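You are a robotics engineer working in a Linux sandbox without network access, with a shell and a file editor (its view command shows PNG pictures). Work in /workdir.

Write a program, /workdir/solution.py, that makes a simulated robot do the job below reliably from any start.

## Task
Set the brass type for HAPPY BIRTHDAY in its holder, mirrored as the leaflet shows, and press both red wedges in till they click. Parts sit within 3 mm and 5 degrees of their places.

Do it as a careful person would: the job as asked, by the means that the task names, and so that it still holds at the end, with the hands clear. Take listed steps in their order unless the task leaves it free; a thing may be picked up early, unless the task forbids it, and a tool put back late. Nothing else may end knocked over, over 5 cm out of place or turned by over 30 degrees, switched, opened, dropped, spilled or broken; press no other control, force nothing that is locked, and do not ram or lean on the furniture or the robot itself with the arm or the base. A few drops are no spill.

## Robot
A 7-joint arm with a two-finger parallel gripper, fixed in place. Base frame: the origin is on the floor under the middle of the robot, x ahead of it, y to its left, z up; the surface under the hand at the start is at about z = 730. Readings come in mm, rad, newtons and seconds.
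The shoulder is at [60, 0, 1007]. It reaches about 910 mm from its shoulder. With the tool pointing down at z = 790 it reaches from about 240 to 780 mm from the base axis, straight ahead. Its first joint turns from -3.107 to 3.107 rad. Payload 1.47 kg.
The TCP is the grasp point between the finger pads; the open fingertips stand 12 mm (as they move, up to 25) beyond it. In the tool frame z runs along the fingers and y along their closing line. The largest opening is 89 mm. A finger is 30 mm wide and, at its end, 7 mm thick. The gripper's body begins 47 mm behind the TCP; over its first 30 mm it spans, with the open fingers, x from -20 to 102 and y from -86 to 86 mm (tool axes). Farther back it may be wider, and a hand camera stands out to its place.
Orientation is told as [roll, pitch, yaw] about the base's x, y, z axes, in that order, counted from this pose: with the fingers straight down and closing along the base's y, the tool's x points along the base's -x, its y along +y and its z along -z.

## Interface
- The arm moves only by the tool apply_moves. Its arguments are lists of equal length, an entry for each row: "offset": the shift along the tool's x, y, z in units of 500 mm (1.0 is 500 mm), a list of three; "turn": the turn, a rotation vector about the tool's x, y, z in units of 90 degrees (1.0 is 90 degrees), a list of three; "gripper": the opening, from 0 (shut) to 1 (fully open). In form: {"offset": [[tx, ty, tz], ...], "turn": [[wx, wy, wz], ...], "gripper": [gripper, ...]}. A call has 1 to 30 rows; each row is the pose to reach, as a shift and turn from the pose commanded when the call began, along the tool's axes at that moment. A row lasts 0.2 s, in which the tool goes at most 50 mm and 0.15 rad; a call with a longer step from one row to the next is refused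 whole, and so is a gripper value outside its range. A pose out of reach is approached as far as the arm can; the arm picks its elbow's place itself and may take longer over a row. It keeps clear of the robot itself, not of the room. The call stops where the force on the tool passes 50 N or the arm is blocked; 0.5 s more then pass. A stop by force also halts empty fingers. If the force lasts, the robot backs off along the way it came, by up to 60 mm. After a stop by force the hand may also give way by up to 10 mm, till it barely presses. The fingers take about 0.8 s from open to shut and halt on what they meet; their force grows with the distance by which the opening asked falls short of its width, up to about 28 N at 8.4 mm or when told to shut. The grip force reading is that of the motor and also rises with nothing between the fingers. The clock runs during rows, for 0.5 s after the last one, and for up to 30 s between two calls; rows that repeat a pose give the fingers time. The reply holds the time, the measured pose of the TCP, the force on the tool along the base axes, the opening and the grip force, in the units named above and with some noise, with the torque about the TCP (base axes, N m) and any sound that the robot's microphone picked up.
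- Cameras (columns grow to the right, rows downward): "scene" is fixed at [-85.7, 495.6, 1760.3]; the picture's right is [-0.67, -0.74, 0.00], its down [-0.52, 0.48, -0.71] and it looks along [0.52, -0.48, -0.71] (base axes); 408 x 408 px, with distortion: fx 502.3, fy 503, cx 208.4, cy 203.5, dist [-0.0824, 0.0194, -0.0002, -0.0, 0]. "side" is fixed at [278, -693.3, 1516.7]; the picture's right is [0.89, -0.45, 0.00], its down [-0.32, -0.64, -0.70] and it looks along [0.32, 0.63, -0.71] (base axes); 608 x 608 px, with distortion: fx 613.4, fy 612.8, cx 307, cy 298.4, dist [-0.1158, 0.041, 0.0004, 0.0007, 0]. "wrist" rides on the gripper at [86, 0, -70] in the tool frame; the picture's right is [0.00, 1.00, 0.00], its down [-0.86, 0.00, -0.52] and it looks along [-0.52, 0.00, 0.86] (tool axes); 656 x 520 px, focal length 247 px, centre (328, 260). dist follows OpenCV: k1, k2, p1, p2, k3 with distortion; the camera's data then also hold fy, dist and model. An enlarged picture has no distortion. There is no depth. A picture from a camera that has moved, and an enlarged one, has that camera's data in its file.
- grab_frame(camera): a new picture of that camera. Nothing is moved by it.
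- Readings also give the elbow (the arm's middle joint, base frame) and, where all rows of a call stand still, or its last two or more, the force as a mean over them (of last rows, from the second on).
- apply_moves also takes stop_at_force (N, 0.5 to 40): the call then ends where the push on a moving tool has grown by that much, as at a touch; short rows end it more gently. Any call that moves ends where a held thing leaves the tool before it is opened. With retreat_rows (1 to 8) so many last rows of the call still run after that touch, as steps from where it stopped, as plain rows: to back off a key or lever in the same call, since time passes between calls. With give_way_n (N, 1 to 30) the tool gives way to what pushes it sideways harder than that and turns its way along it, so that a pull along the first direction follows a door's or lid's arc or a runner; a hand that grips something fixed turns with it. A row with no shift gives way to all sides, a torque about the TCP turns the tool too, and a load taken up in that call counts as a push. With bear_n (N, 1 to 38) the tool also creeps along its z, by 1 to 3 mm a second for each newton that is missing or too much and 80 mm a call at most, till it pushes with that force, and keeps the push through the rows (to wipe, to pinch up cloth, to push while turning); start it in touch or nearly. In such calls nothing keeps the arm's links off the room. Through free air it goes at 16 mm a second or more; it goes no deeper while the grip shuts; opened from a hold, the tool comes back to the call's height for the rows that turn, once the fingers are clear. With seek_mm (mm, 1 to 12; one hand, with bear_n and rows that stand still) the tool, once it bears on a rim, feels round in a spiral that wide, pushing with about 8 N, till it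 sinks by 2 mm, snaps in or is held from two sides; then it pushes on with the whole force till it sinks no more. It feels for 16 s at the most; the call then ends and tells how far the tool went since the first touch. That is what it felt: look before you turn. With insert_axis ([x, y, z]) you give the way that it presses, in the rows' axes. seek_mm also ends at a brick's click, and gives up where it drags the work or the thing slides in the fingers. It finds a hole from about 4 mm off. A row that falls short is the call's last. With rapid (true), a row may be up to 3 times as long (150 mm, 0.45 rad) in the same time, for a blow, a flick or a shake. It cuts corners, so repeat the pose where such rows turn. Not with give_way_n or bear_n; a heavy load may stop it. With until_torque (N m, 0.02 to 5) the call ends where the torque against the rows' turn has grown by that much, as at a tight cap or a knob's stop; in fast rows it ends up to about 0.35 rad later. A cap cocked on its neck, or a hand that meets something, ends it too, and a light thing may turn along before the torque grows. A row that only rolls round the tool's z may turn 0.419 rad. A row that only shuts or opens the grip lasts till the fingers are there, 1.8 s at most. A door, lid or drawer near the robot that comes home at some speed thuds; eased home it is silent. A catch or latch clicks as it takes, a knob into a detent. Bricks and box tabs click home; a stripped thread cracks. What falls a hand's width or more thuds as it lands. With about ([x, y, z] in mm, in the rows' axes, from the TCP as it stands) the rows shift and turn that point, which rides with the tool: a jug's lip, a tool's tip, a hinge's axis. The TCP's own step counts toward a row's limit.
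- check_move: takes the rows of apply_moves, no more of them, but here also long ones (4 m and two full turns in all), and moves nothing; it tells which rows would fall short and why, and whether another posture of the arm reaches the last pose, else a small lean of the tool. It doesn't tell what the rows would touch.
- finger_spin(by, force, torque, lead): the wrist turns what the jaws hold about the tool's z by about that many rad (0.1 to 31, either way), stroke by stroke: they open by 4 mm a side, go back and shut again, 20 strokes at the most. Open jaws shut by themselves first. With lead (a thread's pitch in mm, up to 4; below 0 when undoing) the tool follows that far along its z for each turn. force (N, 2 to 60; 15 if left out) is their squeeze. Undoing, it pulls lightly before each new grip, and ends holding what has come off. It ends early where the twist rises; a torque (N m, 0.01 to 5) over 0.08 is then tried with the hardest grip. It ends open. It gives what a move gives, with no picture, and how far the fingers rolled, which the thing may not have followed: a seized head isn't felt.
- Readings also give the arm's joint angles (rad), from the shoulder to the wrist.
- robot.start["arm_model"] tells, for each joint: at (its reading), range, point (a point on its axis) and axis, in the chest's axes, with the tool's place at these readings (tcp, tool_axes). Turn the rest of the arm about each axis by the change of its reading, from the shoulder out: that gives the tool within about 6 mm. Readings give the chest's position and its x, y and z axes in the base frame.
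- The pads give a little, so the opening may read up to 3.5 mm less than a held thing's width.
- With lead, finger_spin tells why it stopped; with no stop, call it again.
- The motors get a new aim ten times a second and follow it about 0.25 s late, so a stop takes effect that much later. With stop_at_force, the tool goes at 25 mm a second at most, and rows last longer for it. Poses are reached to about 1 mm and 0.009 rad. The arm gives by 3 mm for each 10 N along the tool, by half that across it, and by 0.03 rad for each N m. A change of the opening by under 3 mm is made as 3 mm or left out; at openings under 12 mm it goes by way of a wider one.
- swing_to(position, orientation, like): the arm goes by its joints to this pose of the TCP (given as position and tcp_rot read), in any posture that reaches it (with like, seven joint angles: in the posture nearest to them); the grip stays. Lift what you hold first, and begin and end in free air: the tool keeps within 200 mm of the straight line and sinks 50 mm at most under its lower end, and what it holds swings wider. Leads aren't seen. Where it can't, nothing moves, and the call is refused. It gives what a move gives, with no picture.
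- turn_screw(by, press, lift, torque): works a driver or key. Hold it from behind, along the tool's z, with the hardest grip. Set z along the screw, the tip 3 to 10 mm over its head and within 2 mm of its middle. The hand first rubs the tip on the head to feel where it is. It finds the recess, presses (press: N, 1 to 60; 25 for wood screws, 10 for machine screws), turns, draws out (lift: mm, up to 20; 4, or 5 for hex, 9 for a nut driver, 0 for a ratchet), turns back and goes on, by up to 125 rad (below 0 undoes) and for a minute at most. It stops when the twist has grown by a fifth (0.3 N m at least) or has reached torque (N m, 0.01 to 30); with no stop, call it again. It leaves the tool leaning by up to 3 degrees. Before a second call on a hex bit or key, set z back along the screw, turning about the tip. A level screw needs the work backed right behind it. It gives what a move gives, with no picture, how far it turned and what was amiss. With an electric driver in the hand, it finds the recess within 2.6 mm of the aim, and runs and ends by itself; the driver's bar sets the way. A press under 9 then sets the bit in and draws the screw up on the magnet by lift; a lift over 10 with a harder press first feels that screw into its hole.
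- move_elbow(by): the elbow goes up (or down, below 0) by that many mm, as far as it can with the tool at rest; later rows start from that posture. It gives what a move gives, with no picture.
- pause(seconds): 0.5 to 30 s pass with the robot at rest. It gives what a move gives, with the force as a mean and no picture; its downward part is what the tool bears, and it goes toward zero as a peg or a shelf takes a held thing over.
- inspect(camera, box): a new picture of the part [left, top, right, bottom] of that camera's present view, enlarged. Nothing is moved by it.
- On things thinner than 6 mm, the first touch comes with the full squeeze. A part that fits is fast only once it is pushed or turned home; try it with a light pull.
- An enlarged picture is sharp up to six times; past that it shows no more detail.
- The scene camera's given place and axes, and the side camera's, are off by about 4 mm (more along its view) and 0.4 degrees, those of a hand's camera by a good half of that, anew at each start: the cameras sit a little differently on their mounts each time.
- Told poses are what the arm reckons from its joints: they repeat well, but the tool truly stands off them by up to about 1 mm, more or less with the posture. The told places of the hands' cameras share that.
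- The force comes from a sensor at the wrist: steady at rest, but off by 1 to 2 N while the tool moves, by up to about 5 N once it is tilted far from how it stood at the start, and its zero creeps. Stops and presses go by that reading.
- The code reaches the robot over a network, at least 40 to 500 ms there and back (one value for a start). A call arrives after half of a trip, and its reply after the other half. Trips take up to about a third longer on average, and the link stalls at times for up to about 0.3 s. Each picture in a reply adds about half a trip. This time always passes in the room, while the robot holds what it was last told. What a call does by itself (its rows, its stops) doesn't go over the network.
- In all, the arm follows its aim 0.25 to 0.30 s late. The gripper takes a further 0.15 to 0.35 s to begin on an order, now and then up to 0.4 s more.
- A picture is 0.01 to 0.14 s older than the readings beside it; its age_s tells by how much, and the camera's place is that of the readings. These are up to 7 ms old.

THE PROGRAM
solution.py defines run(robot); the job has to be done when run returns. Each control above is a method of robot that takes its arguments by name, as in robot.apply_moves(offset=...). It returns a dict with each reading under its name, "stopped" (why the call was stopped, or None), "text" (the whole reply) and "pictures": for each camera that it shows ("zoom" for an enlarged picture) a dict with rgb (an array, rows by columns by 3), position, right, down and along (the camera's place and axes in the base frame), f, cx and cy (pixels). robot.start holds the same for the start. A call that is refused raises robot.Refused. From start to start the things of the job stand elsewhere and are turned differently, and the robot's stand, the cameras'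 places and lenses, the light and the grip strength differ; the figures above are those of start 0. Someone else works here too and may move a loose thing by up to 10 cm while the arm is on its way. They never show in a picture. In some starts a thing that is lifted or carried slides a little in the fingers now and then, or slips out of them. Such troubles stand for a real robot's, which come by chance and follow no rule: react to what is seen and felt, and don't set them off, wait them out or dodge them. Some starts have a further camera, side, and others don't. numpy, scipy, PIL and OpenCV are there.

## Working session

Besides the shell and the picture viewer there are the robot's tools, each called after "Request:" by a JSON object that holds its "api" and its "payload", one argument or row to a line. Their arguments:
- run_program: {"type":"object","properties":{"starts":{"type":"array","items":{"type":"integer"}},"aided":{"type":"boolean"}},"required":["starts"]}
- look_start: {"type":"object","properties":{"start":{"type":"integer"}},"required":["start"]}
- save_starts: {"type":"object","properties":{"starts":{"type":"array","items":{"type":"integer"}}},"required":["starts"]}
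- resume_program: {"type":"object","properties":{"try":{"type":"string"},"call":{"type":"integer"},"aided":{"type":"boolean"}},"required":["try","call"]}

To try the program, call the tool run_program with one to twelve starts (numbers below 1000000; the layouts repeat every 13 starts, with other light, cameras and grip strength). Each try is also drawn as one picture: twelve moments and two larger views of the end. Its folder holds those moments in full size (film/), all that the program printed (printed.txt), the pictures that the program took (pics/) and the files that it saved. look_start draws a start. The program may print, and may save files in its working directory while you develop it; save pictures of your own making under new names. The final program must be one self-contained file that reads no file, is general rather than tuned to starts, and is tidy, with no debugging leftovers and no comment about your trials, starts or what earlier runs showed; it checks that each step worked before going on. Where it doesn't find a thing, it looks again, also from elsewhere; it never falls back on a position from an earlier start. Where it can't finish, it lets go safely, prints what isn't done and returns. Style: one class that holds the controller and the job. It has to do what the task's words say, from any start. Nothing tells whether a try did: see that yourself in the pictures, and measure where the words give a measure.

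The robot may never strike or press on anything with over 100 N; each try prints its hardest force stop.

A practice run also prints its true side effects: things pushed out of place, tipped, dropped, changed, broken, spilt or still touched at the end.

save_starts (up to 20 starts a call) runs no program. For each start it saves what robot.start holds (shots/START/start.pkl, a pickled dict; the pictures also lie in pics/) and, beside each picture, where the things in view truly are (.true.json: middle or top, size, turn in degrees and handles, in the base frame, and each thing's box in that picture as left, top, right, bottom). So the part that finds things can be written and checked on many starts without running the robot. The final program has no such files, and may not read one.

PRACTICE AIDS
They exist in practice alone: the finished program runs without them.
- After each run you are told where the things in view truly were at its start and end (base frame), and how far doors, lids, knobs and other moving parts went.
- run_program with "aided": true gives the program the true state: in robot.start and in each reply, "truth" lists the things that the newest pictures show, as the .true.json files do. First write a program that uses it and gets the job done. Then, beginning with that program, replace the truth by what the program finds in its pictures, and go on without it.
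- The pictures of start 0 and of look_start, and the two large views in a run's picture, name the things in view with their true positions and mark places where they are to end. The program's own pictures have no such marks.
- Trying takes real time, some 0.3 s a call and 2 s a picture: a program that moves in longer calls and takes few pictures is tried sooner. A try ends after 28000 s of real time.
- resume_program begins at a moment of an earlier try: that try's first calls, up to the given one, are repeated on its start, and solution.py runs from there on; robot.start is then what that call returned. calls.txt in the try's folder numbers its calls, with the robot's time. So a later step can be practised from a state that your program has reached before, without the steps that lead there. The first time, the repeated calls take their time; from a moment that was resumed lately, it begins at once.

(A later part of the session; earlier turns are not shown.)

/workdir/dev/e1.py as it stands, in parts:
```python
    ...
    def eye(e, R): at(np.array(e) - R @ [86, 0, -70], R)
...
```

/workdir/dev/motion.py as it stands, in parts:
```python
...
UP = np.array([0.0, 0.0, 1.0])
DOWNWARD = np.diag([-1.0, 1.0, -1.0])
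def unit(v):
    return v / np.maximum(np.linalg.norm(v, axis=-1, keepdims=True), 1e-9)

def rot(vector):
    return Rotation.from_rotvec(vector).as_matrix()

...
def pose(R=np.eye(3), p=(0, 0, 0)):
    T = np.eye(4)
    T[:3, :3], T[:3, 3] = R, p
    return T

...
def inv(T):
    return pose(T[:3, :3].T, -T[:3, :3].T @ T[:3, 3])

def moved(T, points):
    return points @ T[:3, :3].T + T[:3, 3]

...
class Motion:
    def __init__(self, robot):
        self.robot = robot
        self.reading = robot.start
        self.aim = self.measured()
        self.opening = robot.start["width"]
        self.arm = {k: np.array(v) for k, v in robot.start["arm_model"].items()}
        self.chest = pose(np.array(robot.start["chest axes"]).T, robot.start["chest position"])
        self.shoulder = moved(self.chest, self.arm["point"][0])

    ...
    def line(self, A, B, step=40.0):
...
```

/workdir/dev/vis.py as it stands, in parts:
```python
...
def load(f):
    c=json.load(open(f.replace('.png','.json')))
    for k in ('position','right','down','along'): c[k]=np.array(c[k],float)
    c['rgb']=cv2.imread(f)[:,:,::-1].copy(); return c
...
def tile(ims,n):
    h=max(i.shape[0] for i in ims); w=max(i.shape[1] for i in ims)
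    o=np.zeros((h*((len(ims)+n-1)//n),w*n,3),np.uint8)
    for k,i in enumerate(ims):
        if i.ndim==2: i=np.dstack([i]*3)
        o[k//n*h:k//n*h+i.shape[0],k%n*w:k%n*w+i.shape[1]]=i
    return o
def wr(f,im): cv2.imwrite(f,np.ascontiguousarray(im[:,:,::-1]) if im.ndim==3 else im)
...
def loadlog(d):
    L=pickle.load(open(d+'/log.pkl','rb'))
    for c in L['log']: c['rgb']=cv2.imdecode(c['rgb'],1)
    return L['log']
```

View /tmp/o.png

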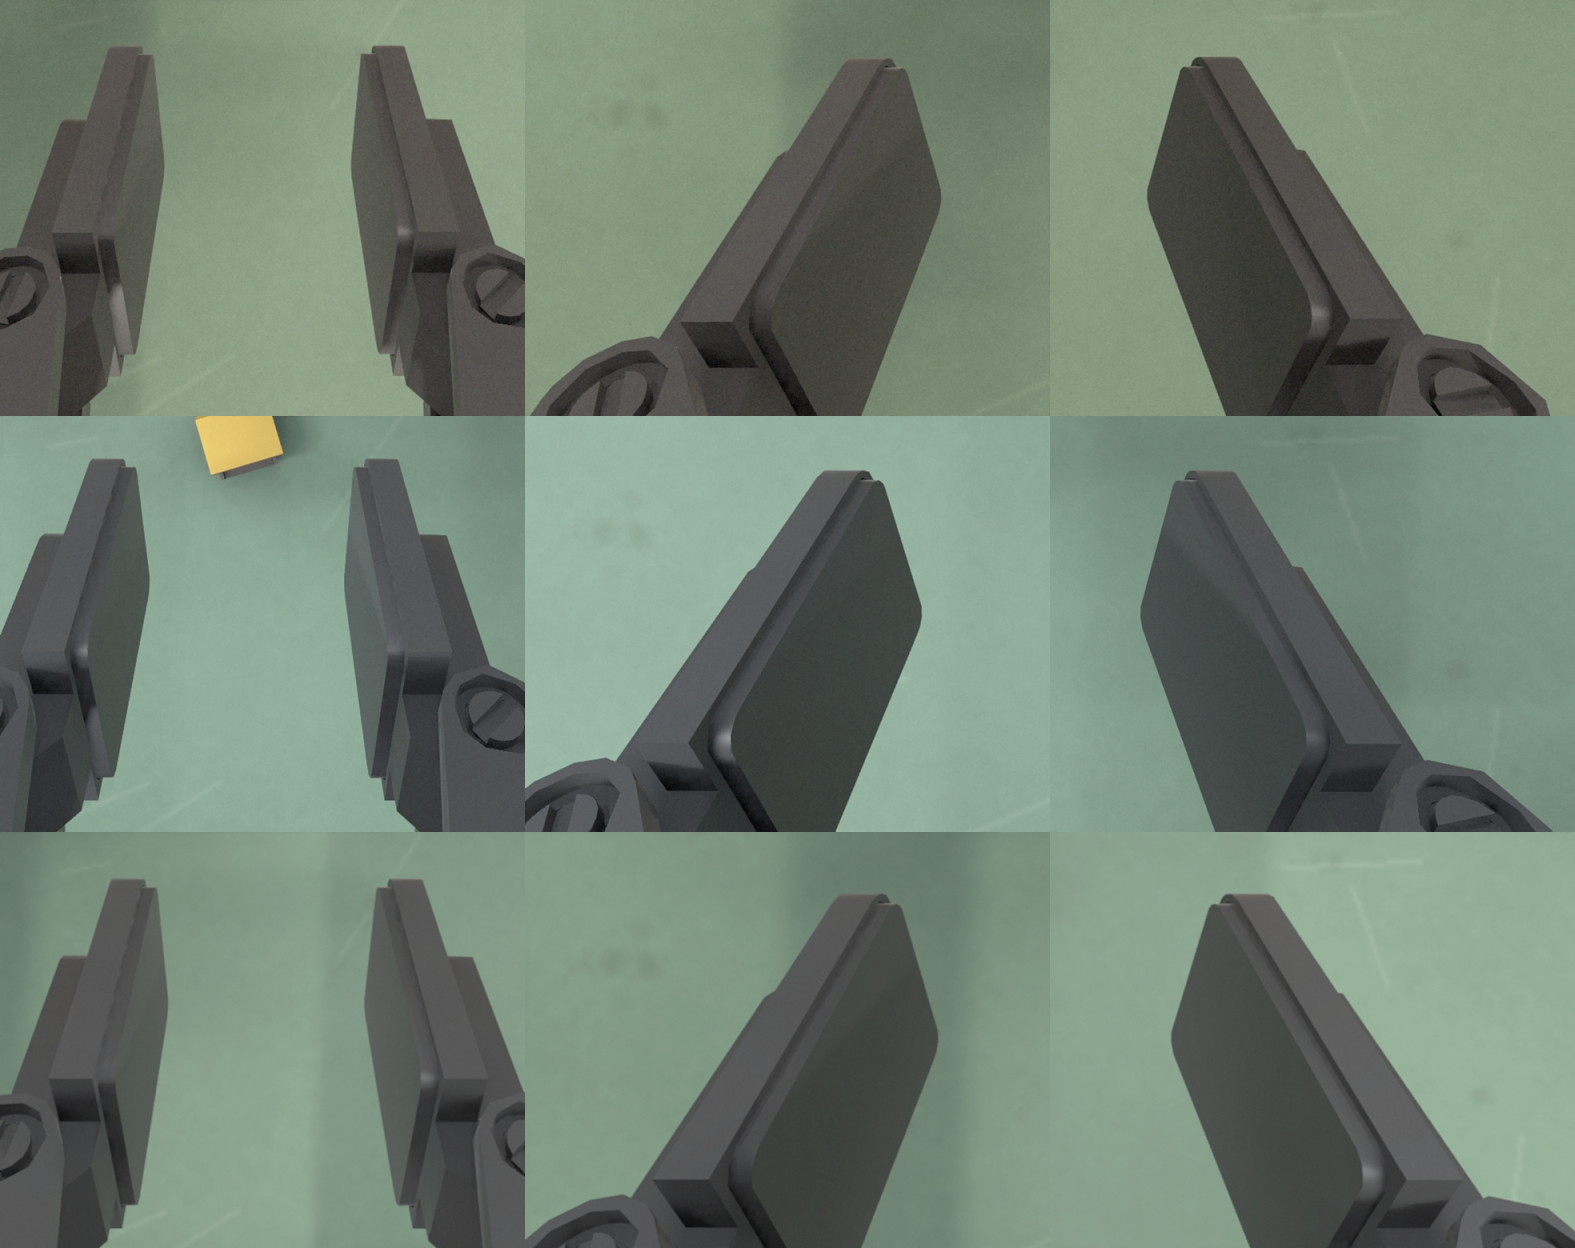

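```bash
cd /workdir; cat > dev/cal.py <<'E'
import sys; sys.path.insert(0,'dev')
from vis import loadlog, tile, wr
from motion import *
np.set_printoptions(precision=2,suppress=True,linewidth=160)
def view(c):
    T=pose(np.array([c['right'],c['down'],c['along']]).T,c['position']); U,_,V=np.linalg.svd(T[:3,:3]); T[:3,:3]=U@V
    return Record(pose=T,f=c['f'],centre=np.array([c['cx'],c['cy']])-.5,rgb=c['rgb'],log=cv2.GaussianBlur(np.log(c['rgb'].astype(np.float32)+8),(0,0),1))
def project(v,P,T=None):
    T=v.pose if T is None else T
    q=(P-T[:3,3])@T[:3,:3]; return v.centre+v.f*q[...,:2]/q[...,2:]
def sample(im,u):
    s=u.shape[:-1]; u=u.reshape(-1,u.shape[-2],2).astype(np.float32)
    return cv2.remap(im,u,None,cv2.INTER_LINEAR,borderMode=cv2.BORDER_REPLICATE).reshape(s+im.shape[2:])
def twistpose(x): return pose(rot(x[3:6]/100),x[:3])
def cut(segs,step):
    out=[]
    for a,b in np.array(segs,float):
        n=max(1,int(round(np.linalg.norm(b-a)/step))); s=np.linspace(0,1,n+1)[:,None]; p=a+(b-a)*s
        out+=list(zip(p[:-1],p[1:]))
    return np.array(out)
def fit(model,x,views,reaches,prior,feat,dbg=False):
    x=np.array(x,float); x0=x.copy()
    for reach in reaches:
        U=model(x); E=[]; N=[]; W=[]
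        for v,u,ft in zip(views,U,feat):
            t=unit(u[:,1]-u[:,0]); n=np.stack([-t[:,1],t[:,0]],1)
            o=np.arange(-reach-1,reach+1.01,.5); s=np.linspace(.1,.9,7)
            p=u[:,0,None,None]+(u[:,1]-u[:,0])[:,None,None]*s[None,:,None,None]+n[:,None,None]*o[None,None,:,None]
            pr=sample(ft,p).mean(1); g=np.abs(pr[:,2:]-pr[:,:-2]); o=o[1:-1]
            k=np.clip(np.argmax(g*np.exp(-.5*(o/reach)**2),1),1,len(o)-2); i=np.arange(len(g))
            a,b,c=g[i,k-1],g[i,k],g[i,k+1]
            E.append(o[k]+.5*np.clip(.5*(a-c)/np.minimum(a-2*b+c,-1e-6),-1,1)); N.append(n)
            m=u.mean(1); W.append(np.minimum(b/.03,1)*((m>4)&(m<np.array(ft.shape[1::-1])-5)).all(1))
        E,N,W=map(np.concatenate,(E,N,W)); mid=lambda x: (np.concatenate(model(x)).mean(1)*N).sum(1)
        m0=mid(x); J=np.stack([(mid(x+d*.01)-m0)/.01 for d in np.eye(len(x))],1); dx=np.zeros(len(x))
        for it in range(8):
            r=E-J@dx; w=W/(1+(r/max(.6,reach/(1+it)))**2)**2
            dx=np.linalg.solve(J.T@(J*w[:,None])+np.diag(1/prior**2),J.T@(w*E)+(x0-x)/prior**2)
        x+=dx
    return x,r,W
def finger_lines(g):
    xa,ya,xc,tip,half=g
    return cut([[(xa,s*(half+ya),-12),(xa,s*(half+ya),-4)] for s in(-1,1)]+[[(xa,s*(half+ya),0),(xa,s*(half+ya),8)] for s in(-1,1)]+[[(9,s*half,tip),(-9,s*half,tip)] for s in(-1,1)]+[[(xc,s*half,6),(xc,s*half,-22)] for s in(-1,1)],4)
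def holder_lines(a,b):
    return cut([[(s*a,-b+2,0),(s*a,-25,0)] for s in(-1,1)]+[[(s*a,b-2,0),(s*a,25,0)] for s in(-1,1)]+[[(-a+2,s*b,0),(a-2,s*b,0)] for s in(-1,1)],10)
def draw(v,u):
    im=v.rgb.copy()
    for a,b in u: cv2.line(im,tuple((a*16).astype(int)),tuple((b*16).astype(int)),(255,0,255),1,cv2.LINE_AA,4)
    return im
if __name__=='__main__':
  import pickle
  G=[];ims=[]
  for k in range(13):
    L=loadlog(f'data/{k}'); F=[c for c in L if c['tag']=='finger'][1:]; H=[c for c in L if c['tag']=='holder']
    tool=lambda c: pose(Rotation.from_euler("xyz",c['reading']["tcp_rot"]).as_matrix()@DOWNWARD,c['reading']["position"])
    M=[inv(tool(c))@view(c).pose for c in L if c['tag'].endswith('0')]
    mount=pose(Rotation.from_matrix([m[:3,:3] for m in M]).mean().as_matrix(),np.mean([m[:3,3] for m in M],0))
    fv=[view(c) for c in F]; hv=[view(c) for c in H]
    seg=finger_lines([16,7,-15,12,44.45])
    x,r,W=fit(lambda x:[project(v,seg,mount@twistpose(x)) for v in fv],np.zeros(6),fv,[50,30,15,8,4,4],np.array([4,4,4,.3,.3,.3]),[v.log[...,1].copy() for v in fv])
    c0=np.array([H[1]['reading']['position'][0]-12,H[0]['reading']['position'][1]-4,757.5])
    hs=holder_lines(43.75,95.75)
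    def hm(y): 
        P=moved(pose(rot(UP*y[9]/100),c0+y[6:9]),hs*[1+y[10]/43.75,1+y[11]/95.75,1]); return [project(v,P,v.pose@twistpose(y)) for v in hv]
    ft=[(v.log[...,0]-v.log[...,2]) for v in hv]
    y,r2,W2=fit(hm,np.r_[x,np.zeros(6)],hv,[30,15,8,4,3],np.array([.001]*6+[20,20,20,20,3,3]),ft)
    y2,r3,W3=fit(hm,y,hv,[4,3,3],np.array([4,4,4,.3,.3,.3]+[20,20,20,20,3,3]),ft)
    print(k,mount[:3,3],'fing',x,np.median(abs(r)).round(2),'| hold',c0+y[6:9],y[9:],np.median(abs(r2)).round(2),'| d',y2[:6]-x,np.median(abs(r3)).round(2))
    if k==6: ims=[draw(v,project(v,seg,mount@twistpose(x))) for v in fv]+[draw(v,u) for v,u in zip(hv,hm(y))]
  wr('/tmp/o.png',tile(ims[:4],2))
E
python dev/cal.py
```

```text
0 [ 86.05   0.74 -70.07] fing [ 0.18 -0.1   1.21  0.    0.11  0.2 ] 0.92 | hold [ 585.89 -105.33  758.93] [-0.04 -1.31 -1.75] 0.44 | d [0.6  0.11 0.02 0.02 0.01 0.01] 0.3
1 [ 85.64  -0.99 -70.21] fing [ 1.2   0.56  1.42  0.01 -0.01 -0.06] 0.97 | hold [585.72 146.37 758.37] [ 0.02 -1.12 -1.74] 0.52 | d [-0.97  0.5   0.02  0.16  0.09  0.05] 0.27
2 [ 85.84  -0.69 -70.15] fing [ 0.83 -3.07  3.92  0.06 -0.08 -0.25] 1.05 | hold [634.98 146.41 757.17] [ 0.04 -0.54 -1.78] 0.46 | d [-0.68 -0.01  0.1   0.17 -0.03 -0.01] 0.33
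3 [ 86.19  -0.39 -70.17] fing [-0.83 -0.75  4.82  0.03 -0.1  -0.17] 0.94 | hold [585.15 146.65 758.54] [ 0.23 -0.68 -1.91] 0.93 | d [-0.76  0.33  0.13  0.17  0.1   0.07] 0.21
4 [ 85.18  -0.57 -70.3 ] fing [ 3.02 -0.7   1.82  0.03  0.11  0.15] 1.2 | hold [584.54  -4.08 757.02] [ 0.09 -0.51 -0.66] 0.59 | d [-0.31  0.07 -0.01  0.11 -0.1  -0.06] 0.25
5 [ 85.78  -0.99 -70.19] fing [ 0.25 -2.97 -1.96  0.01 -0.05 -0.09] 1.11 | hold [583.85  96.84 753.69] [-0.05  0.   -0.74] 0.5 | d [-1.   -0.38 -0.24  0.08 -0.18 -0.11] 0.25
6 [ 84.85  -0.16 -70.46] fing [ 3.17 -0.53  3.55  0.03 -0.06 -0.08] 0.96 | hold [583.53  93.77 753.81] [0.11 0.05 0.86] 0.27 | d [ 0.01 -0.11  0.02  0.07 -0.09 -0.06] 0.24
7 [ 86.27   0.05 -70.  ] fing [ 1.49 -0.08  2.92  0.02 -0.19 -0.43] 1.01 | hold [585.51  45.49 757.42] [-0.22 -1.02 -1.49] 0.3 | d [-0.02  0.13 -0.09  0.08  0.01  0.  ] 0.29
8 [ 86.37  -0.38 -70.02] fing [ 0.58  1.39  2.34 -0.01  0.03  0.13] 0.75 | hold [636.12 144.65 758.65] [-0.   -1.14 -2.41] 0.35 | d [ 0.03  0.44 -0.07  0.23 -0.07 -0.04] 0.27
9 [ 85.4    0.92 -70.32] fing [-0.13 -0.19 -1.32 -0.    0.02  0.28] 0.69 | hold [586.38  43.39 759.09] [ 0.42 -1.49 -1.4 ] 0.47 | d [ 1.19  0.44  0.13  0.06 -0.01 -0.01] 0.27
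10 [ 84.87  -0.16 -70.43] fing [ 0.52 -1.34  0.12  0.01 -0.12 -0.06] 1.01 | hold [583.69  95.3  754.26] [ 0.49 -0.16 -0.15] 0.42 | d [ 0.15  0.21 -0.04  0.1  -0.19 -0.11] 0.22
11 [ 86.34  -0.34 -70.11] fing [-0.65 -0.17  0.99  0.03  0.09  0.1 ] 0.98 | hold [586.43  -4.1  759.5 ] [-0.28 -1.44 -2.72] 0.51 | d [-0.2   0.4   0.01  0.19 -0.14 -0.09] 0.32
12 [ 85.58  -0.76 -70.35] fing [ 0.09  0.01  6.69  0.01 -0.   -0.02] 0.38 | hold [583.97  45.4  754.42] [ 0.12 -0.07  0.17] 0.46 | d [-0.88 -0.45 -0.34  0.09  0.01  0.01] 0.26
```

View /tmp/o.png

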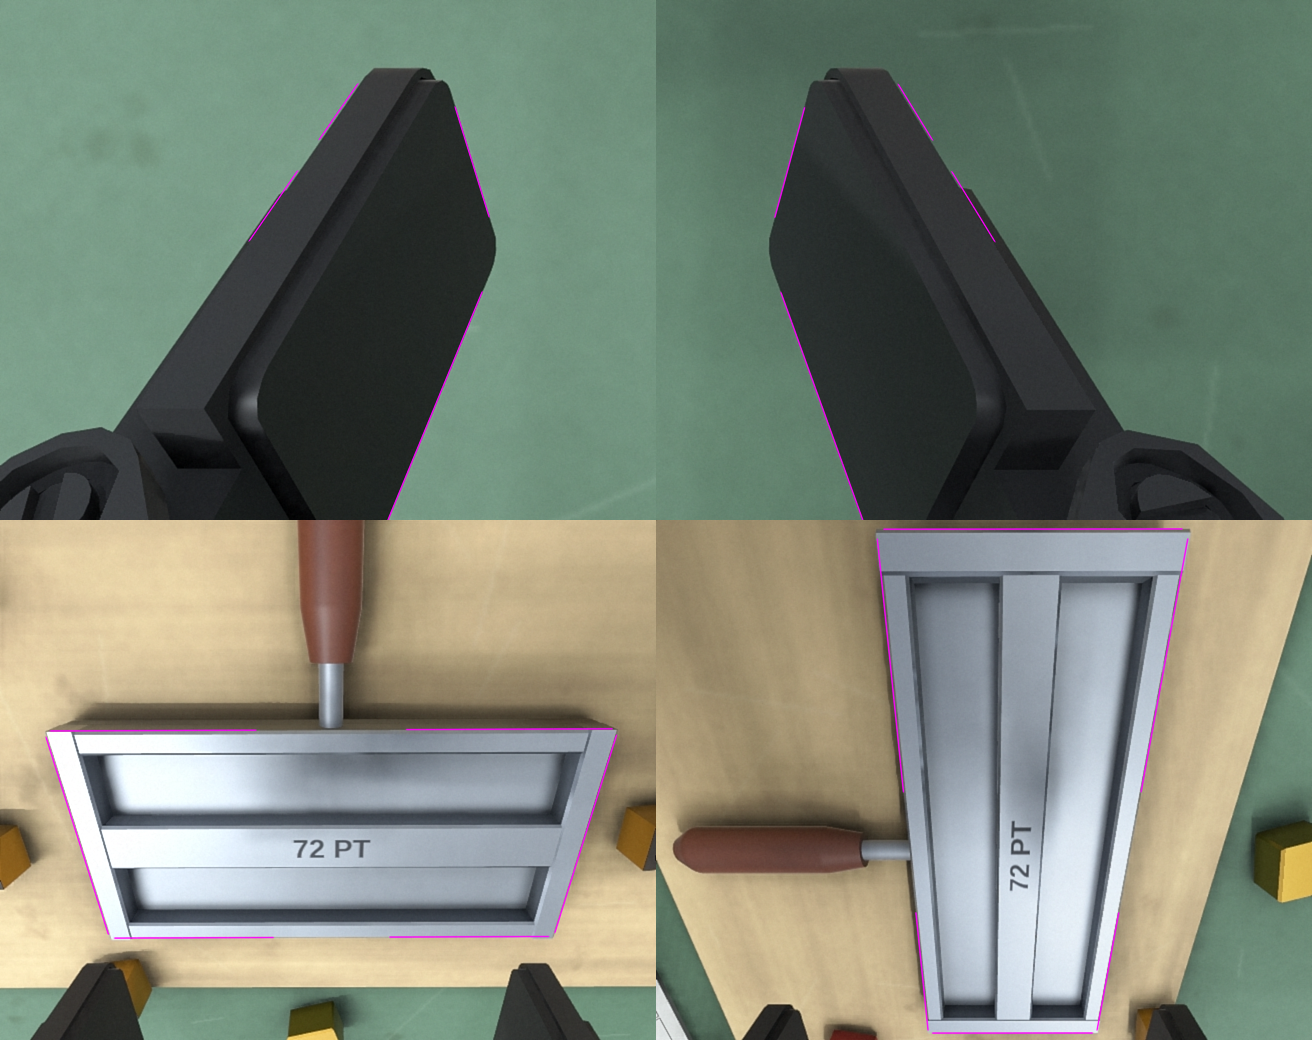

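```bash
cd /workdir; cat > dev/cal2.py <<'E'
from cal import *
import pickle
from scipy.optimize import least_squares
def measure(v,u,ft,reach):
    t=unit(u[:,1]-u[:,0]); n=np.stack([-t[:,1],t[:,0]],1)
    o=np.arange(-reach-1,reach+1.01,.5); s=np.linspace(.1,.9,7)
    p=u[:,0,None,None]+(u[:,1]-u[:,0])[:,None,None]*s[None,:,None,None]+n[:,None,None]*o[None,None,:,None]
    pr=sample(ft,p).mean(1); g=np.abs(pr[:,2:]-pr[:,:-2]); o=o[1:-1]
    k=np.clip(np.argmax(g*np.exp(-.5*(o/reach)**2),1),1,len(o)-2); i=np.arange(len(g))
    a,b,c=g[i,k-1],g[i,k],g[i,k+1]
    e=o[k]+.5*np.clip(.5*(a-c)/np.minimum(a-2*b+c,-1e-6),-1,1); m=u.mean(1)
    ok=(b>.015)&((m>4)&(m<np.array(ft.shape[1::-1])-5)).all(1)
    return m+n*e[:,None],n,ok
def fl(g):
    xa,ya,xc,tip,half=g
    out=[]
    for s in(-1,1):
        for a,b,n in (((xa,s*(half+ya),2),(xa,s*(half+ya),8),2),((9,s*half,tip),(-9,s*half,tip),4),((xc,s*half,6),(xc,s*half,-22),6)):
            p=np.linspace(a,b,n+1); out+=list(zip(p[:-1],p[1:]))
    return np.array(out)
HS=holder_lines(43.75,95.75)
D=[]
for k in range(13):
    L=loadlog(f'data/{k}'); F=[c for c in L if c['tag']=='finger'][1:]; H=[c for c in L if c['tag']=='holder']; S=[c for c in L if c['tag']=='survey']
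    tool=lambda c: pose(Rotation.from_euler("xyz",c['reading']["tcp_rot"]).as_matrix()@DOWNWARD,c['reading']["position"])
    M=[inv(tool(c))@view(c).pose for c in L if c['tag'].endswith('0')]
    mount=pose(Rotation.from_matrix([m[:3,:3] for m in M]).mean().as_matrix(),np.mean([m[:3,3] for m in M],0))
    fv=[view(c) for c in F]; hv=[view(c) for c in H]
    seg=fl([16,7,-15,12,44.45]); ff=[cv2.GaussianBlur(v.rgb[...,1].astype(np.float32)/100,(0,0),1) for v in fv]
    x,r,W=fit(lambda x:[project(v,seg,mount@twistpose(x)) for v in fv],np.zeros(6),fv,[50,30,15,8,4,4],np.array([4,4,4,.3,.3,.3]),ff)
    c0=np.array([H[1]['reading']['position'][0]-12,H[0]['reading']['position'][1]-4,757.5])
    def hm(y): 
        P=moved(pose(rot(UP*y[9]/100),c0+y[6:9]),HS*[1+y[10]/43.75,1+y[11]/95.75,1]); return [project(v,P,v.pose@twistpose(y)) for v in hv]
    ft=[(v.log[...,0]-v.log[...,2]) for v in hv]
    y,r2,W2=fit(hm,np.r_[x,np.zeros(6)],hv,[30,15,8,4,3],np.array([.001]*6+[20,20,20,20,3,3]),ft)
    y,r2,W2=fit(hm,y,hv,[4,3,3],np.array([4,4,4,.3,.3,.3]+[20,20,20,20,3,3]),ft)
    hv+= [view(c) for c in S[6:12]+S[24:30]]; ft=[(v.log[...,0]-v.log[...,2]) for v in hv]
    y,r2,W2=fit(hm,y,hv,[8,6,4,3,3],np.array([4,4,4,.3,.3,.3]+[20,20,20,20,3,3]),ft)
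    fo=[measure(v,project(v,seg,mount@twistpose(x)),f,5) for v,f in zip(fv,ff)]
    ho=[measure(v,u,f,3) for v,u,f in zip(hv,hm(y),ft)]
    for v in fv+hv: v.rgb=v.log=None
    D.append(dict(mount=mount,fv=fv,hv=hv,fo=fo,ho=ho,x=np.r_[y[:6],c0+y[6:9],y[9]]))
    print(k,y,np.median(abs(r2[W2>0])))
pickle.dump(D,open('/tmp/cal.pkl','wb'))
def res(z,split=False):
    g=z[:7]; R=[]
    for d,x in zip(D,z[7:].reshape(-1,10)):
        C=twistpose(x); seg=fl([g[0],g[1],g[2],12,g[3]]).mean(1); P=moved(pose(rot(UP*x[9]/100),x[6:9]),HS.mean(1)*[g[4]/43.75,g[5]/95.75,1])
        R+=[(((project(v,seg,d['mount']@C)-p)*n).sum(1))[ok] for v,(p,n,ok) in zip(d['fv'],d['fo'])]
        R+=[(((project(v,P,v.pose@C)-p)*n).sum(1))[ok]*.4 for v,(p,n,ok) in zip(d['hv'],d['ho'])]
        R.append(np.r_[x[:6]/[4,4,4,.3,.3,.3]*.3,(x[8]-g[6])/.7])
    return R if split else np.concatenate(R)
s=least_squares(res,np.r_[16,7,-15,44.45,43.5,95,757,np.concatenate([d['x'] for d in D])],loss='soft_l1',f_scale=.3,max_nfev=25)
print(s.x[:7]); print(s.x[7:].reshape(-1,10)); R=res(s.x,1); print(R[0],R[1],R[2]/.4,R[3]/.4,R[4]/.4)
pickle.dump(s.x,open('/tmp/calx.pkl','wb'))
E
cd /workdir; time PYTHONPATH=dev python dev/cal2.py
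```

```text
Traceback (most recent call last):
  File "/workdir/dev/cal2.py", line 1, in <module>
    from cal import *
  File "/workdir/dev/cal.py", line 2, in <module>
    from vis import loadlog, tile, wr
  File "/workdir/dev/vis.py", line 1, in <module>
    import numpy as np, cv2, json, glob
ModuleNotFoundError: No module named 'cv2'

real	0m0.157s
user	0m0.215s
sys	0m0.024s
```

```bash
cd /workdir; echo $PYTHONPATH; time python dev/cal2.py
```

```text
0 [ 0.32 -0.72  1.18 -0.03  0.41  0.12  0.04 -1.17 -1.5   0.07 -0.61 -0.92] 0.2994764315578349
1 [ 0.07  1.13  0.46  0.3   0.18 -0.1  -0.81  0.12 -1.03  0.17 -0.38 -0.66] 0.17180882407959897
2 [-0.39 -3.08  3.03  0.39  0.18 -0.24  2.44  0.14 -0.49  0.19 -0.39 -0.6 ] 0.2216160653027729
3 [-1.29 -1.1   5.14  0.32 -0.14 -0.41 -0.76  3.41 -2.09  0.44 -0.47 -0.79] 0.18591272692373162
4 [ 2.48  0.54 -0.18  0.22  0.14  0.09 -1.31 -5.29  0.57  0.21 -0.5  -0.66] 0.21311252205356102
5 [-0.89 -2.38 -4.06 -0.1  -0.1  -0.46  2.19  3.28  0.22  0.29 -0.56 -0.68] 0.2056667837860174
6 [ 3.86  0.08  4.09  0.03 -0.55 -0.12 -4.56  0.5  -1.8  -0.06 -0.6  -0.59] 0.23480830425267868
7 [ 1.55 -1.29  4.08  0.01 -0.18 -0.69 -0.55  1.56 -2.79  0.09 -0.75 -0.87] 0.2256873602820807
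8 [ 0.93  1.9  -0.24  0.2  -0.27  0.42  0.92 -1.41  0.33 -0.33 -0.31 -0.51] 0.19693719889454367
9 [ 1.56 -0.27 -1.83 -0.1  -0.32  0.56 -0.3  -0.38 -1.35  0.13 -0.64 -0.65] 0.24833352920646057
10 [ 1.2  -0.31 -0.72  0.03 -0.61 -0.14  0.99  3.93 -0.85  0.38 -0.55 -0.74] 0.13251194939839228
11 [-1.55 -0.99  0.99  0.25  0.34  0.23  1.17 -0.6  -1.81 -0.25 -0.73 -1.06] 0.2376245862114575
12 [-0.93  0.68  4.66 -0.02  0.12 -0.16 -5.43  0.    0.07  0.3  -0.37 -0.52] 0.22283448535246697
[ 14.94   7.1  -16.04  45.05  43.26  95.06 757.  ]
[[  -0.61    0.35   -0.04    0.18    0.75    0.13  585.13 -105.37  757.11    0.26]
 [   1.32    1.06    0.24    0.28   -0.21   -0.23  584.86  146.33  756.79    0.02]
 [   0.87   -2.41    2.57    0.55   -0.2    -0.4   635.62  146.36  757.8     0.05]
 [  -0.61   -0.05    3.63    0.48   -0.39   -0.36  584.89  146.65  756.93    0.26]
 [   3.3    -0.41    0.75    0.04   -0.14    0.06  584.55   -3.65  757.21    0.1 ]
 [   0.58   -2.39   -3.27   -0.02   -0.54   -0.62  585.26   96.88  757.27    0.18]
 [   3.96   -0.41    2.67   -0.28   -0.61    0.05  583.86   94.03  756.64   -0.21]
 [   1.28    0.76    1.78    0.38   -0.08   -0.71  585.3    45.43  757.01    0.15]
 [   1.11    1.95    1.      0.33   -0.33    0.31  635.8   144.67  757.28   -0.27]
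 [   0.28    0.01   -2.39   -0.1    -0.01    0.84  584.87   43.44  756.74    0.04]
 [   1.25   -1.37   -0.86   -0.31   -0.66    0.07  583.92   95.24  756.38    0.18]
 [  -0.62    0.69   -0.41    0.62    0.03    0.07  585.9    -4.11  757.03   -0.29]
 [   0.23    0.2     5.6    -0.08   -0.24   -0.24  584.99   46.26  756.92    0.13]]
[ 0.33  0.29  0.4   0.46  0.39  0.7   0.24  0.1  -0.11 -0.11 -0.24 -0.18] [ 0.23  0.16  0.52  0.55  0.77  0.83  0.49  0.35  0.22  0.02 -0.23 -0.52] [ 1.53  0.48  0.47  0.42  0.4   0.42  0.35  0.95  0.94  0.89  0.66  0.63  0.7   0.71 -1.14 -0.05 -0.1  -0.17  0.14 -0.19 -0.33 -1.01 -0.44 -0.44 -0.5  -0.4
 -0.42 -0.53  0.49  0.49  0.54  0.47  0.47  0.35  0.34  0.41 -0.59 -0.44 -0.09 -0.24  0.29  0.52  0.58  0.48] [ 0.42 -0.79 -0.64 -0.5  -0.61 -0.68 -0.59 -2.51 -1.43 -0.72 -1.36 -0.92 -0.67 -1.24  0.14  1.02  0.68  0.68  1.04  0.55  0.27  1.25  0.81  0.57  0.13  0.15
  0.92  0.87 -0.08 -0.39 -0.36 -0.84 -0.32 -0.3  -1.28  0.71  0.76  0.66  0.56  0.68  0.81  1.57  1.66  1.18] [ 0.34 -0.59 -0.39 -0.34 -0.37  0.24 -0.12  0.61  1.61  1.17  0.95  0.88  1.07  1.24 -1.88  0.04  0.09  0.13  0.2  -0.05 -0.35  0.01 -1.53 -1.1  -1.01 -1.83
 -1.32 -1.08 -0.66 -0.31 -0.19 -0.11 -0.01  0.28  0.22  0.15]
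real	0m21.134s
user	0m22.940s
sys	0m0.366s
```

```bash
cd /workdir
cat > dev/mos.py <<'E'
from cal import *
import pickle
X=pickle.load(open('/tmp/calx.pkl','rb'))[7:].reshape(-1,10)
def mosaic(base,tiles,C):
    k=2.9; rows=330
    b=cv2.resize(base['rgb'][:rows],None,fx=k,fy=k,interpolation=cv2.INTER_LINEAR); out=b.astype(np.float32)
    v=view(dict(base,rgb=base['rgb'])); v.pose=v.pose@C; v.f=base['f']*k; v.centre=np.array([base['cx'],base['cy']])*k-.5
    for t in tiles:
        s=v.f/t['f']; M=np.array([[s,0,v.centre[0]-s*(t['cx']-.5)],[0,s,v.centre[1]-s*(t['cy']-.5)]])
        w=cv2.warpAffine(t['rgb'],M,out.shape[1::-1],flags=cv2.INTER_LINEAR); m=cv2.warpAffine(np.ones(t['rgb'].shape[:2],np.float32),M,out.shape[1::-1])>.999
        g=np.median(b[m][::50]/(w[m][::50]+.5),0); out[m]=w[m]*g
    v.rgb=np.clip(out,0,255).astype(np.uint8); v.log=None
    return v
if __name__=='__main__':
  for k in range(13):
    L=loadlog(f'data/{k}'); V=[]
    for i,c in enumerate(L):
        if c['tag']=='survey0': V.append(mosaic(c,L[i+1:i+7],twistpose(X[k])))
    pickle.dump(dict(views=V,x=X[k]),open(f'data/m{k}.pkl','wb'))
E
python dev/mos.py; cat > /tmp/a.py <<'E'
import sys; sys.path.insert(0,'dev')
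from cal import *
import pickle
V=pickle.load(open('data/m11.pkl','rb'))['views']
wr('/tmp/o.png',tile([cv2.resize(v.rgb,None,fx=.45,fy=.45,interpolation=cv2.INTER_AREA) for v in V],2))
E
python /tmp/a.py
```

```text
(no output)
```

View /tmp/o.png

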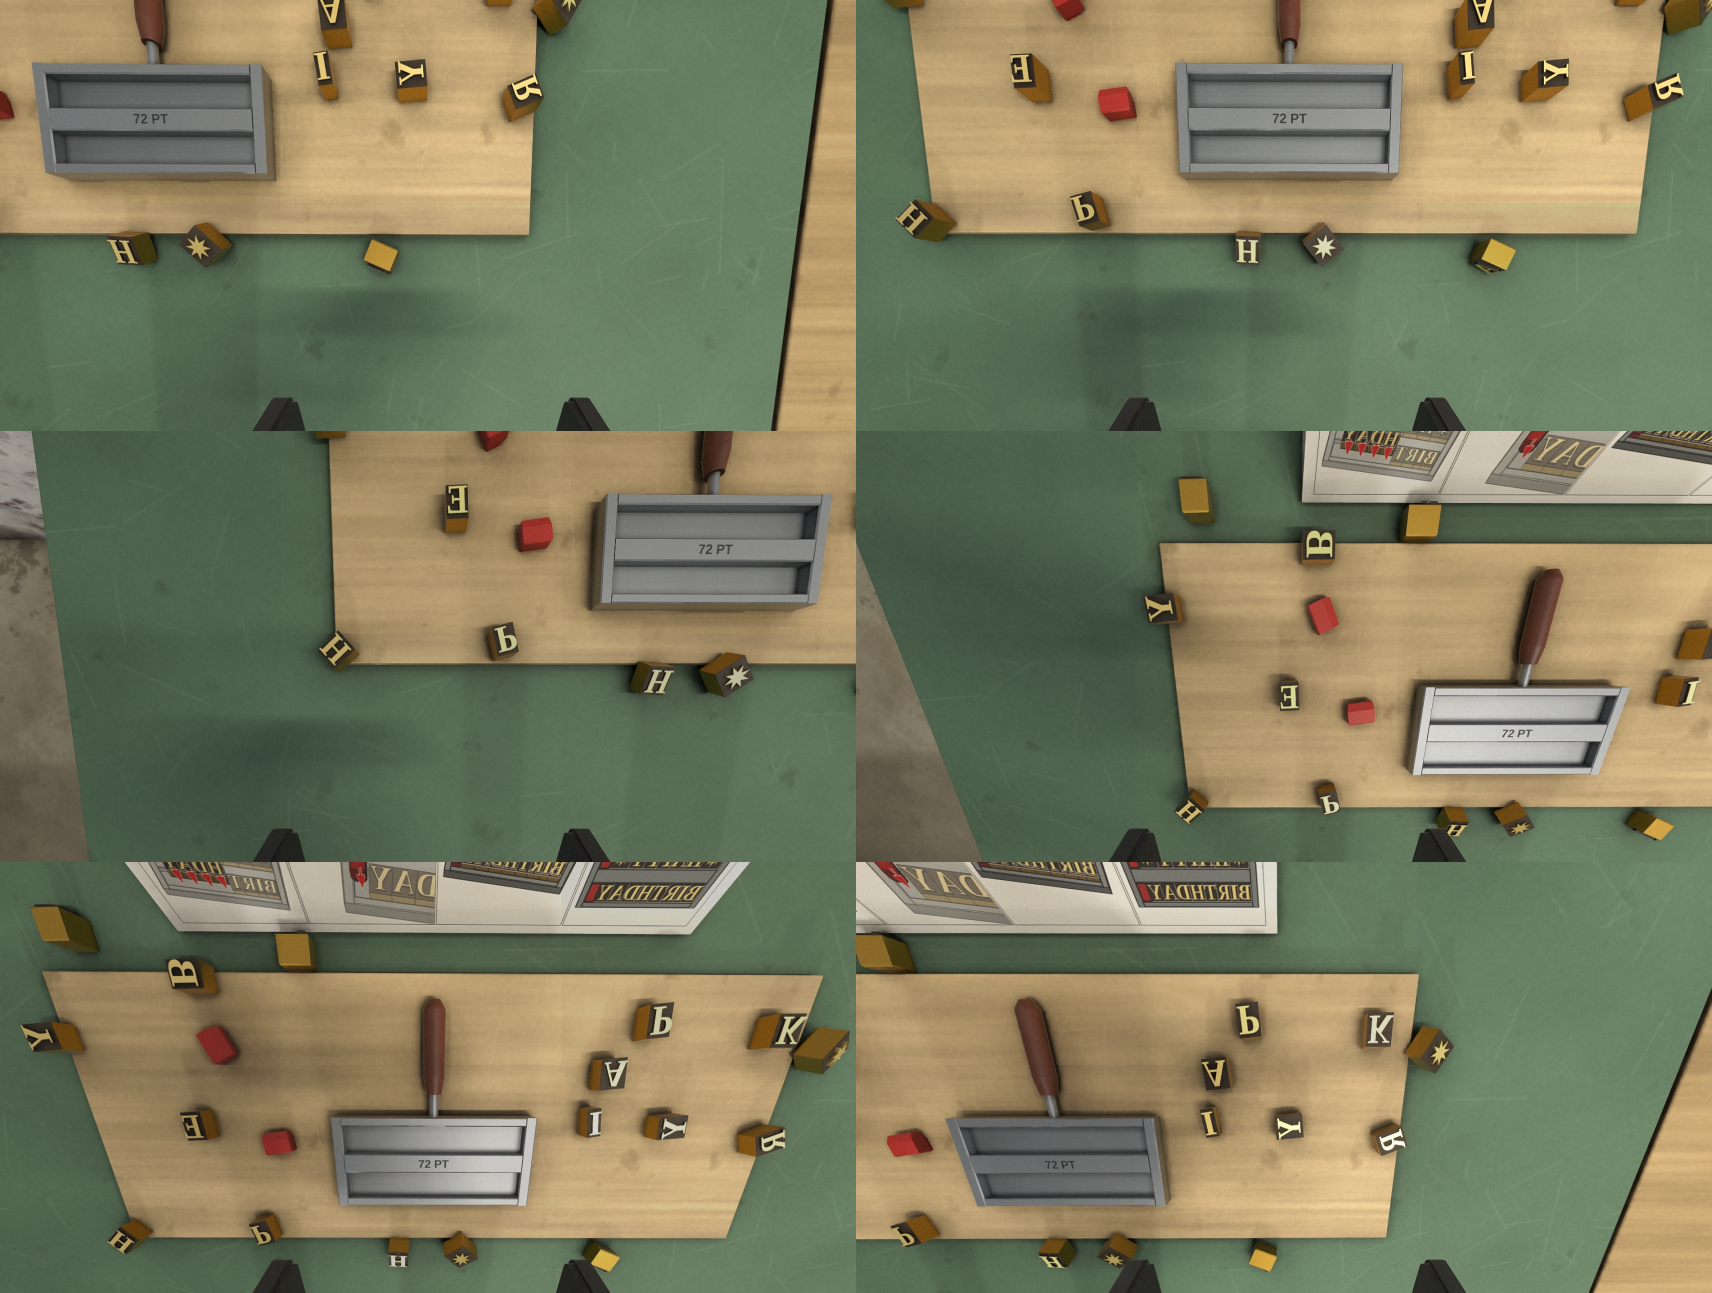

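```bash
cd /workdir; cat > dev/truth.py <<'E'
import json,glob,numpy as np
def truth(s):
    seen={}
    for f in glob.glob(f'/workdir/shots/{s}/pics/*.true.json'):
        for t in json.load(open(f))['things']:
            v=list(t.values()); n=t['name']; lab='W' if 'wedge' in n else '*' if 'star' in n else n.split()[1].upper()
            seen[(n,tuple(t['centre']))]=dict(label=lab,p=np.array(t['centre']),size=v[2],yaw=v[3],tilt=v[4])
    return [seen[k] for k in sorted(seen)]
E
cat > /tmp/a.py <<'E'
import sys; sys.path.insert(0,'dev')
from cal import *
from truth import truth
import pickle
rows=[]
for k in (0,3,5,6,8,10,12):
    V=pickle.load(open(f'data/m{k}.pkl','rb'))['views']
    T=truth(k); T.sort(key=lambda t:(-t['tilt'] if t['label']!='W' else 1))
    cr=[]
    for t in T[:3]+T[7:9]+T[-1:]:
        n=0
        for v in (V[1],V[4],V[0],V[3],V[2],V[5]):
            u=project(v,t['p']).astype(int)
            if (u>60).all() and u[0]<1840 and u[1]<860 and n<2:
                cr.append(v.rgb[u[1]-60:u[1]+60,u[0]-60:u[0]+60]); n+=1
    a=tile(cr,12); l=np.log(cv2.GaussianBlur(a.astype(np.float32),(0,0),1)+4)
    b=np.clip(np.dstack([(l[...,0]-l[...,1]+.5)*200,-(l[...,2]-l[...,1]-.2)*150,l[...,0]*0+60]),0,255).astype(np.uint8)
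    rows+=[a,b]
wr('/tmp/o.png',tile(rows,1))
E
python /tmp/a.py
```

```text
(no output)
```

View /tmp/o.png

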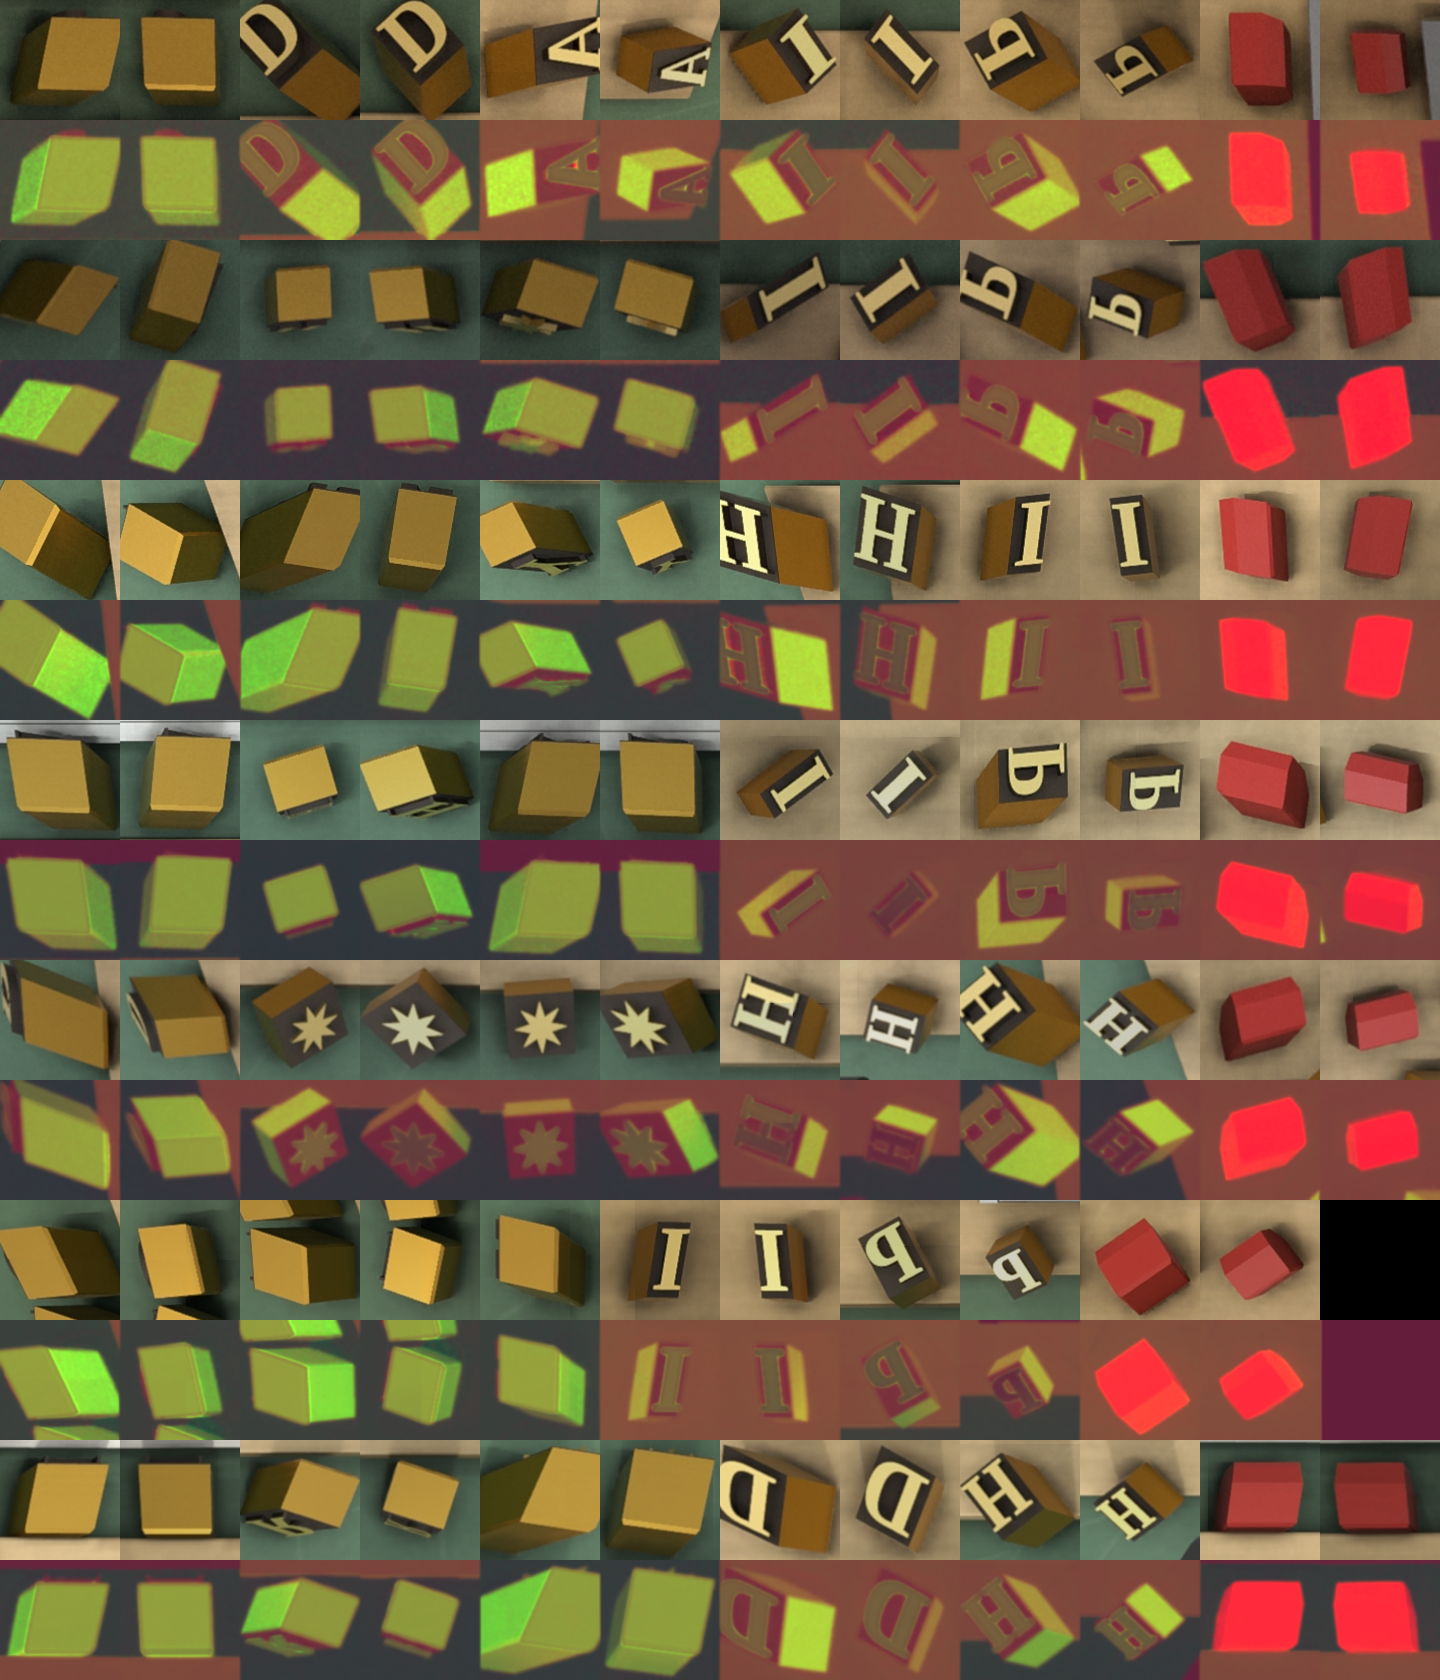

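```bash
cd /workdir; cat > dev/p1.py <<'E'
from cal import *
from truth import truth
import pickle, itertools, time
from scipy import ndimage
def ramp(x,a,b): return np.clip((x-a)/(b-a),0,1)
def chroma(rgb):
    l=np.log(cv2.GaussianBlur(rgb.astype(np.float32),(0,0),.8)+4); return l[...,[0,2]]-l[...,1:2]
def prepare(v,wood,mat):
    s=(wood[0]-mat[0]); c=(chroma(v.rgb)-wood)/s; a,b=c[...,0].astype(np.float32),c[...,1].astype(np.float32); slope=float((mat[1]-wood[1])/s)
    v.a,v.b=a,b
    v.brass=ramp(-b,.45,1.05); v.red=ramp(a,1.05,1.5)
    v.face=ramp(b+slope*a,.2,.45)*ramp(a,-.45,-.2)*ramp(a,.7,.4)
    v.light=cv2.GaussianBlur(v.rgb[...,1].astype(np.float32),(0,0),.7)
def load(k):
    d=pickle.load(open(f'data/m{k}.pkl','rb')); V=d['views']; h=d['x'][6:9]
    v=V[1]; g=lambda P: np.median(sample(chroma(v.rgb),project(v,np.array(P,float))),0)
    wood=g([[h[0]-70,h[1]+y,739] for y in range(-280,280,10)]); mat=g([[h[0]-170,h[1]+y,730] for y in range(-280,280,10)])
    for v in V: prepare(v,wood,mat)
    return V,h,wood,mat
if __name__=='__main__':
  rows=[]
  for k in range(13):
    V,h,wood,mat=load(k); print(k,wood,mat)
    T=truth(k); T.sort(key=lambda t:(-t['tilt'] if t['label']!='W' else 1))
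    cr=[]
    for t in T[:3]+T[6:10]+T[-1:]:
        n=0
        for v in (V[1],V[4],V[0],V[3],V[2],V[5]):
            u=project(v,t['p']).astype(int)
            if (u>60).all() and u[0]<1840 and u[1]<860 and n<2:
                s=np.s_[u[1]-60:u[1]+60,u[0]-60:u[0]+60]; cr.append((np.dstack([v.red[s],v.brass[s],v.face[s]])*255).astype(np.uint8)); n+=1
    rows.append(tile(cr,16))
  wr('/tmp/o.png',cv2.resize(tile(rows,1),None,fx=.8,fy=.8,interpolation=cv2.INTER_AREA))
E
python dev/p1.py
```

```text
0 [ 0.18 -0.33] [-0.18 -0.25]
1 [ 0.18 -0.32] [-0.18 -0.24]
2 [ 0.17 -0.27] [-0.19 -0.19]
3 [ 0.15 -0.24] [-0.21 -0.14]
4 [ 0.12 -0.29] [-0.23 -0.2 ]
5 [ 0.13 -0.26] [-0.23 -0.18]
6 [ 0.09 -0.23] [-0.26 -0.15]
7 [ 0.16 -0.35] [-0.19 -0.27]
8 [ 0.12 -0.23] [-0.24 -0.15]
9 [ 0.16 -0.3 ] [-0.19 -0.23]
10 [ 0.15 -0.31] [-0.2  -0.22]
11 [ 0.15 -0.31] [-0.2  -0.23]
12 [ 0.12 -0.26] [-0.23 -0.19]
```

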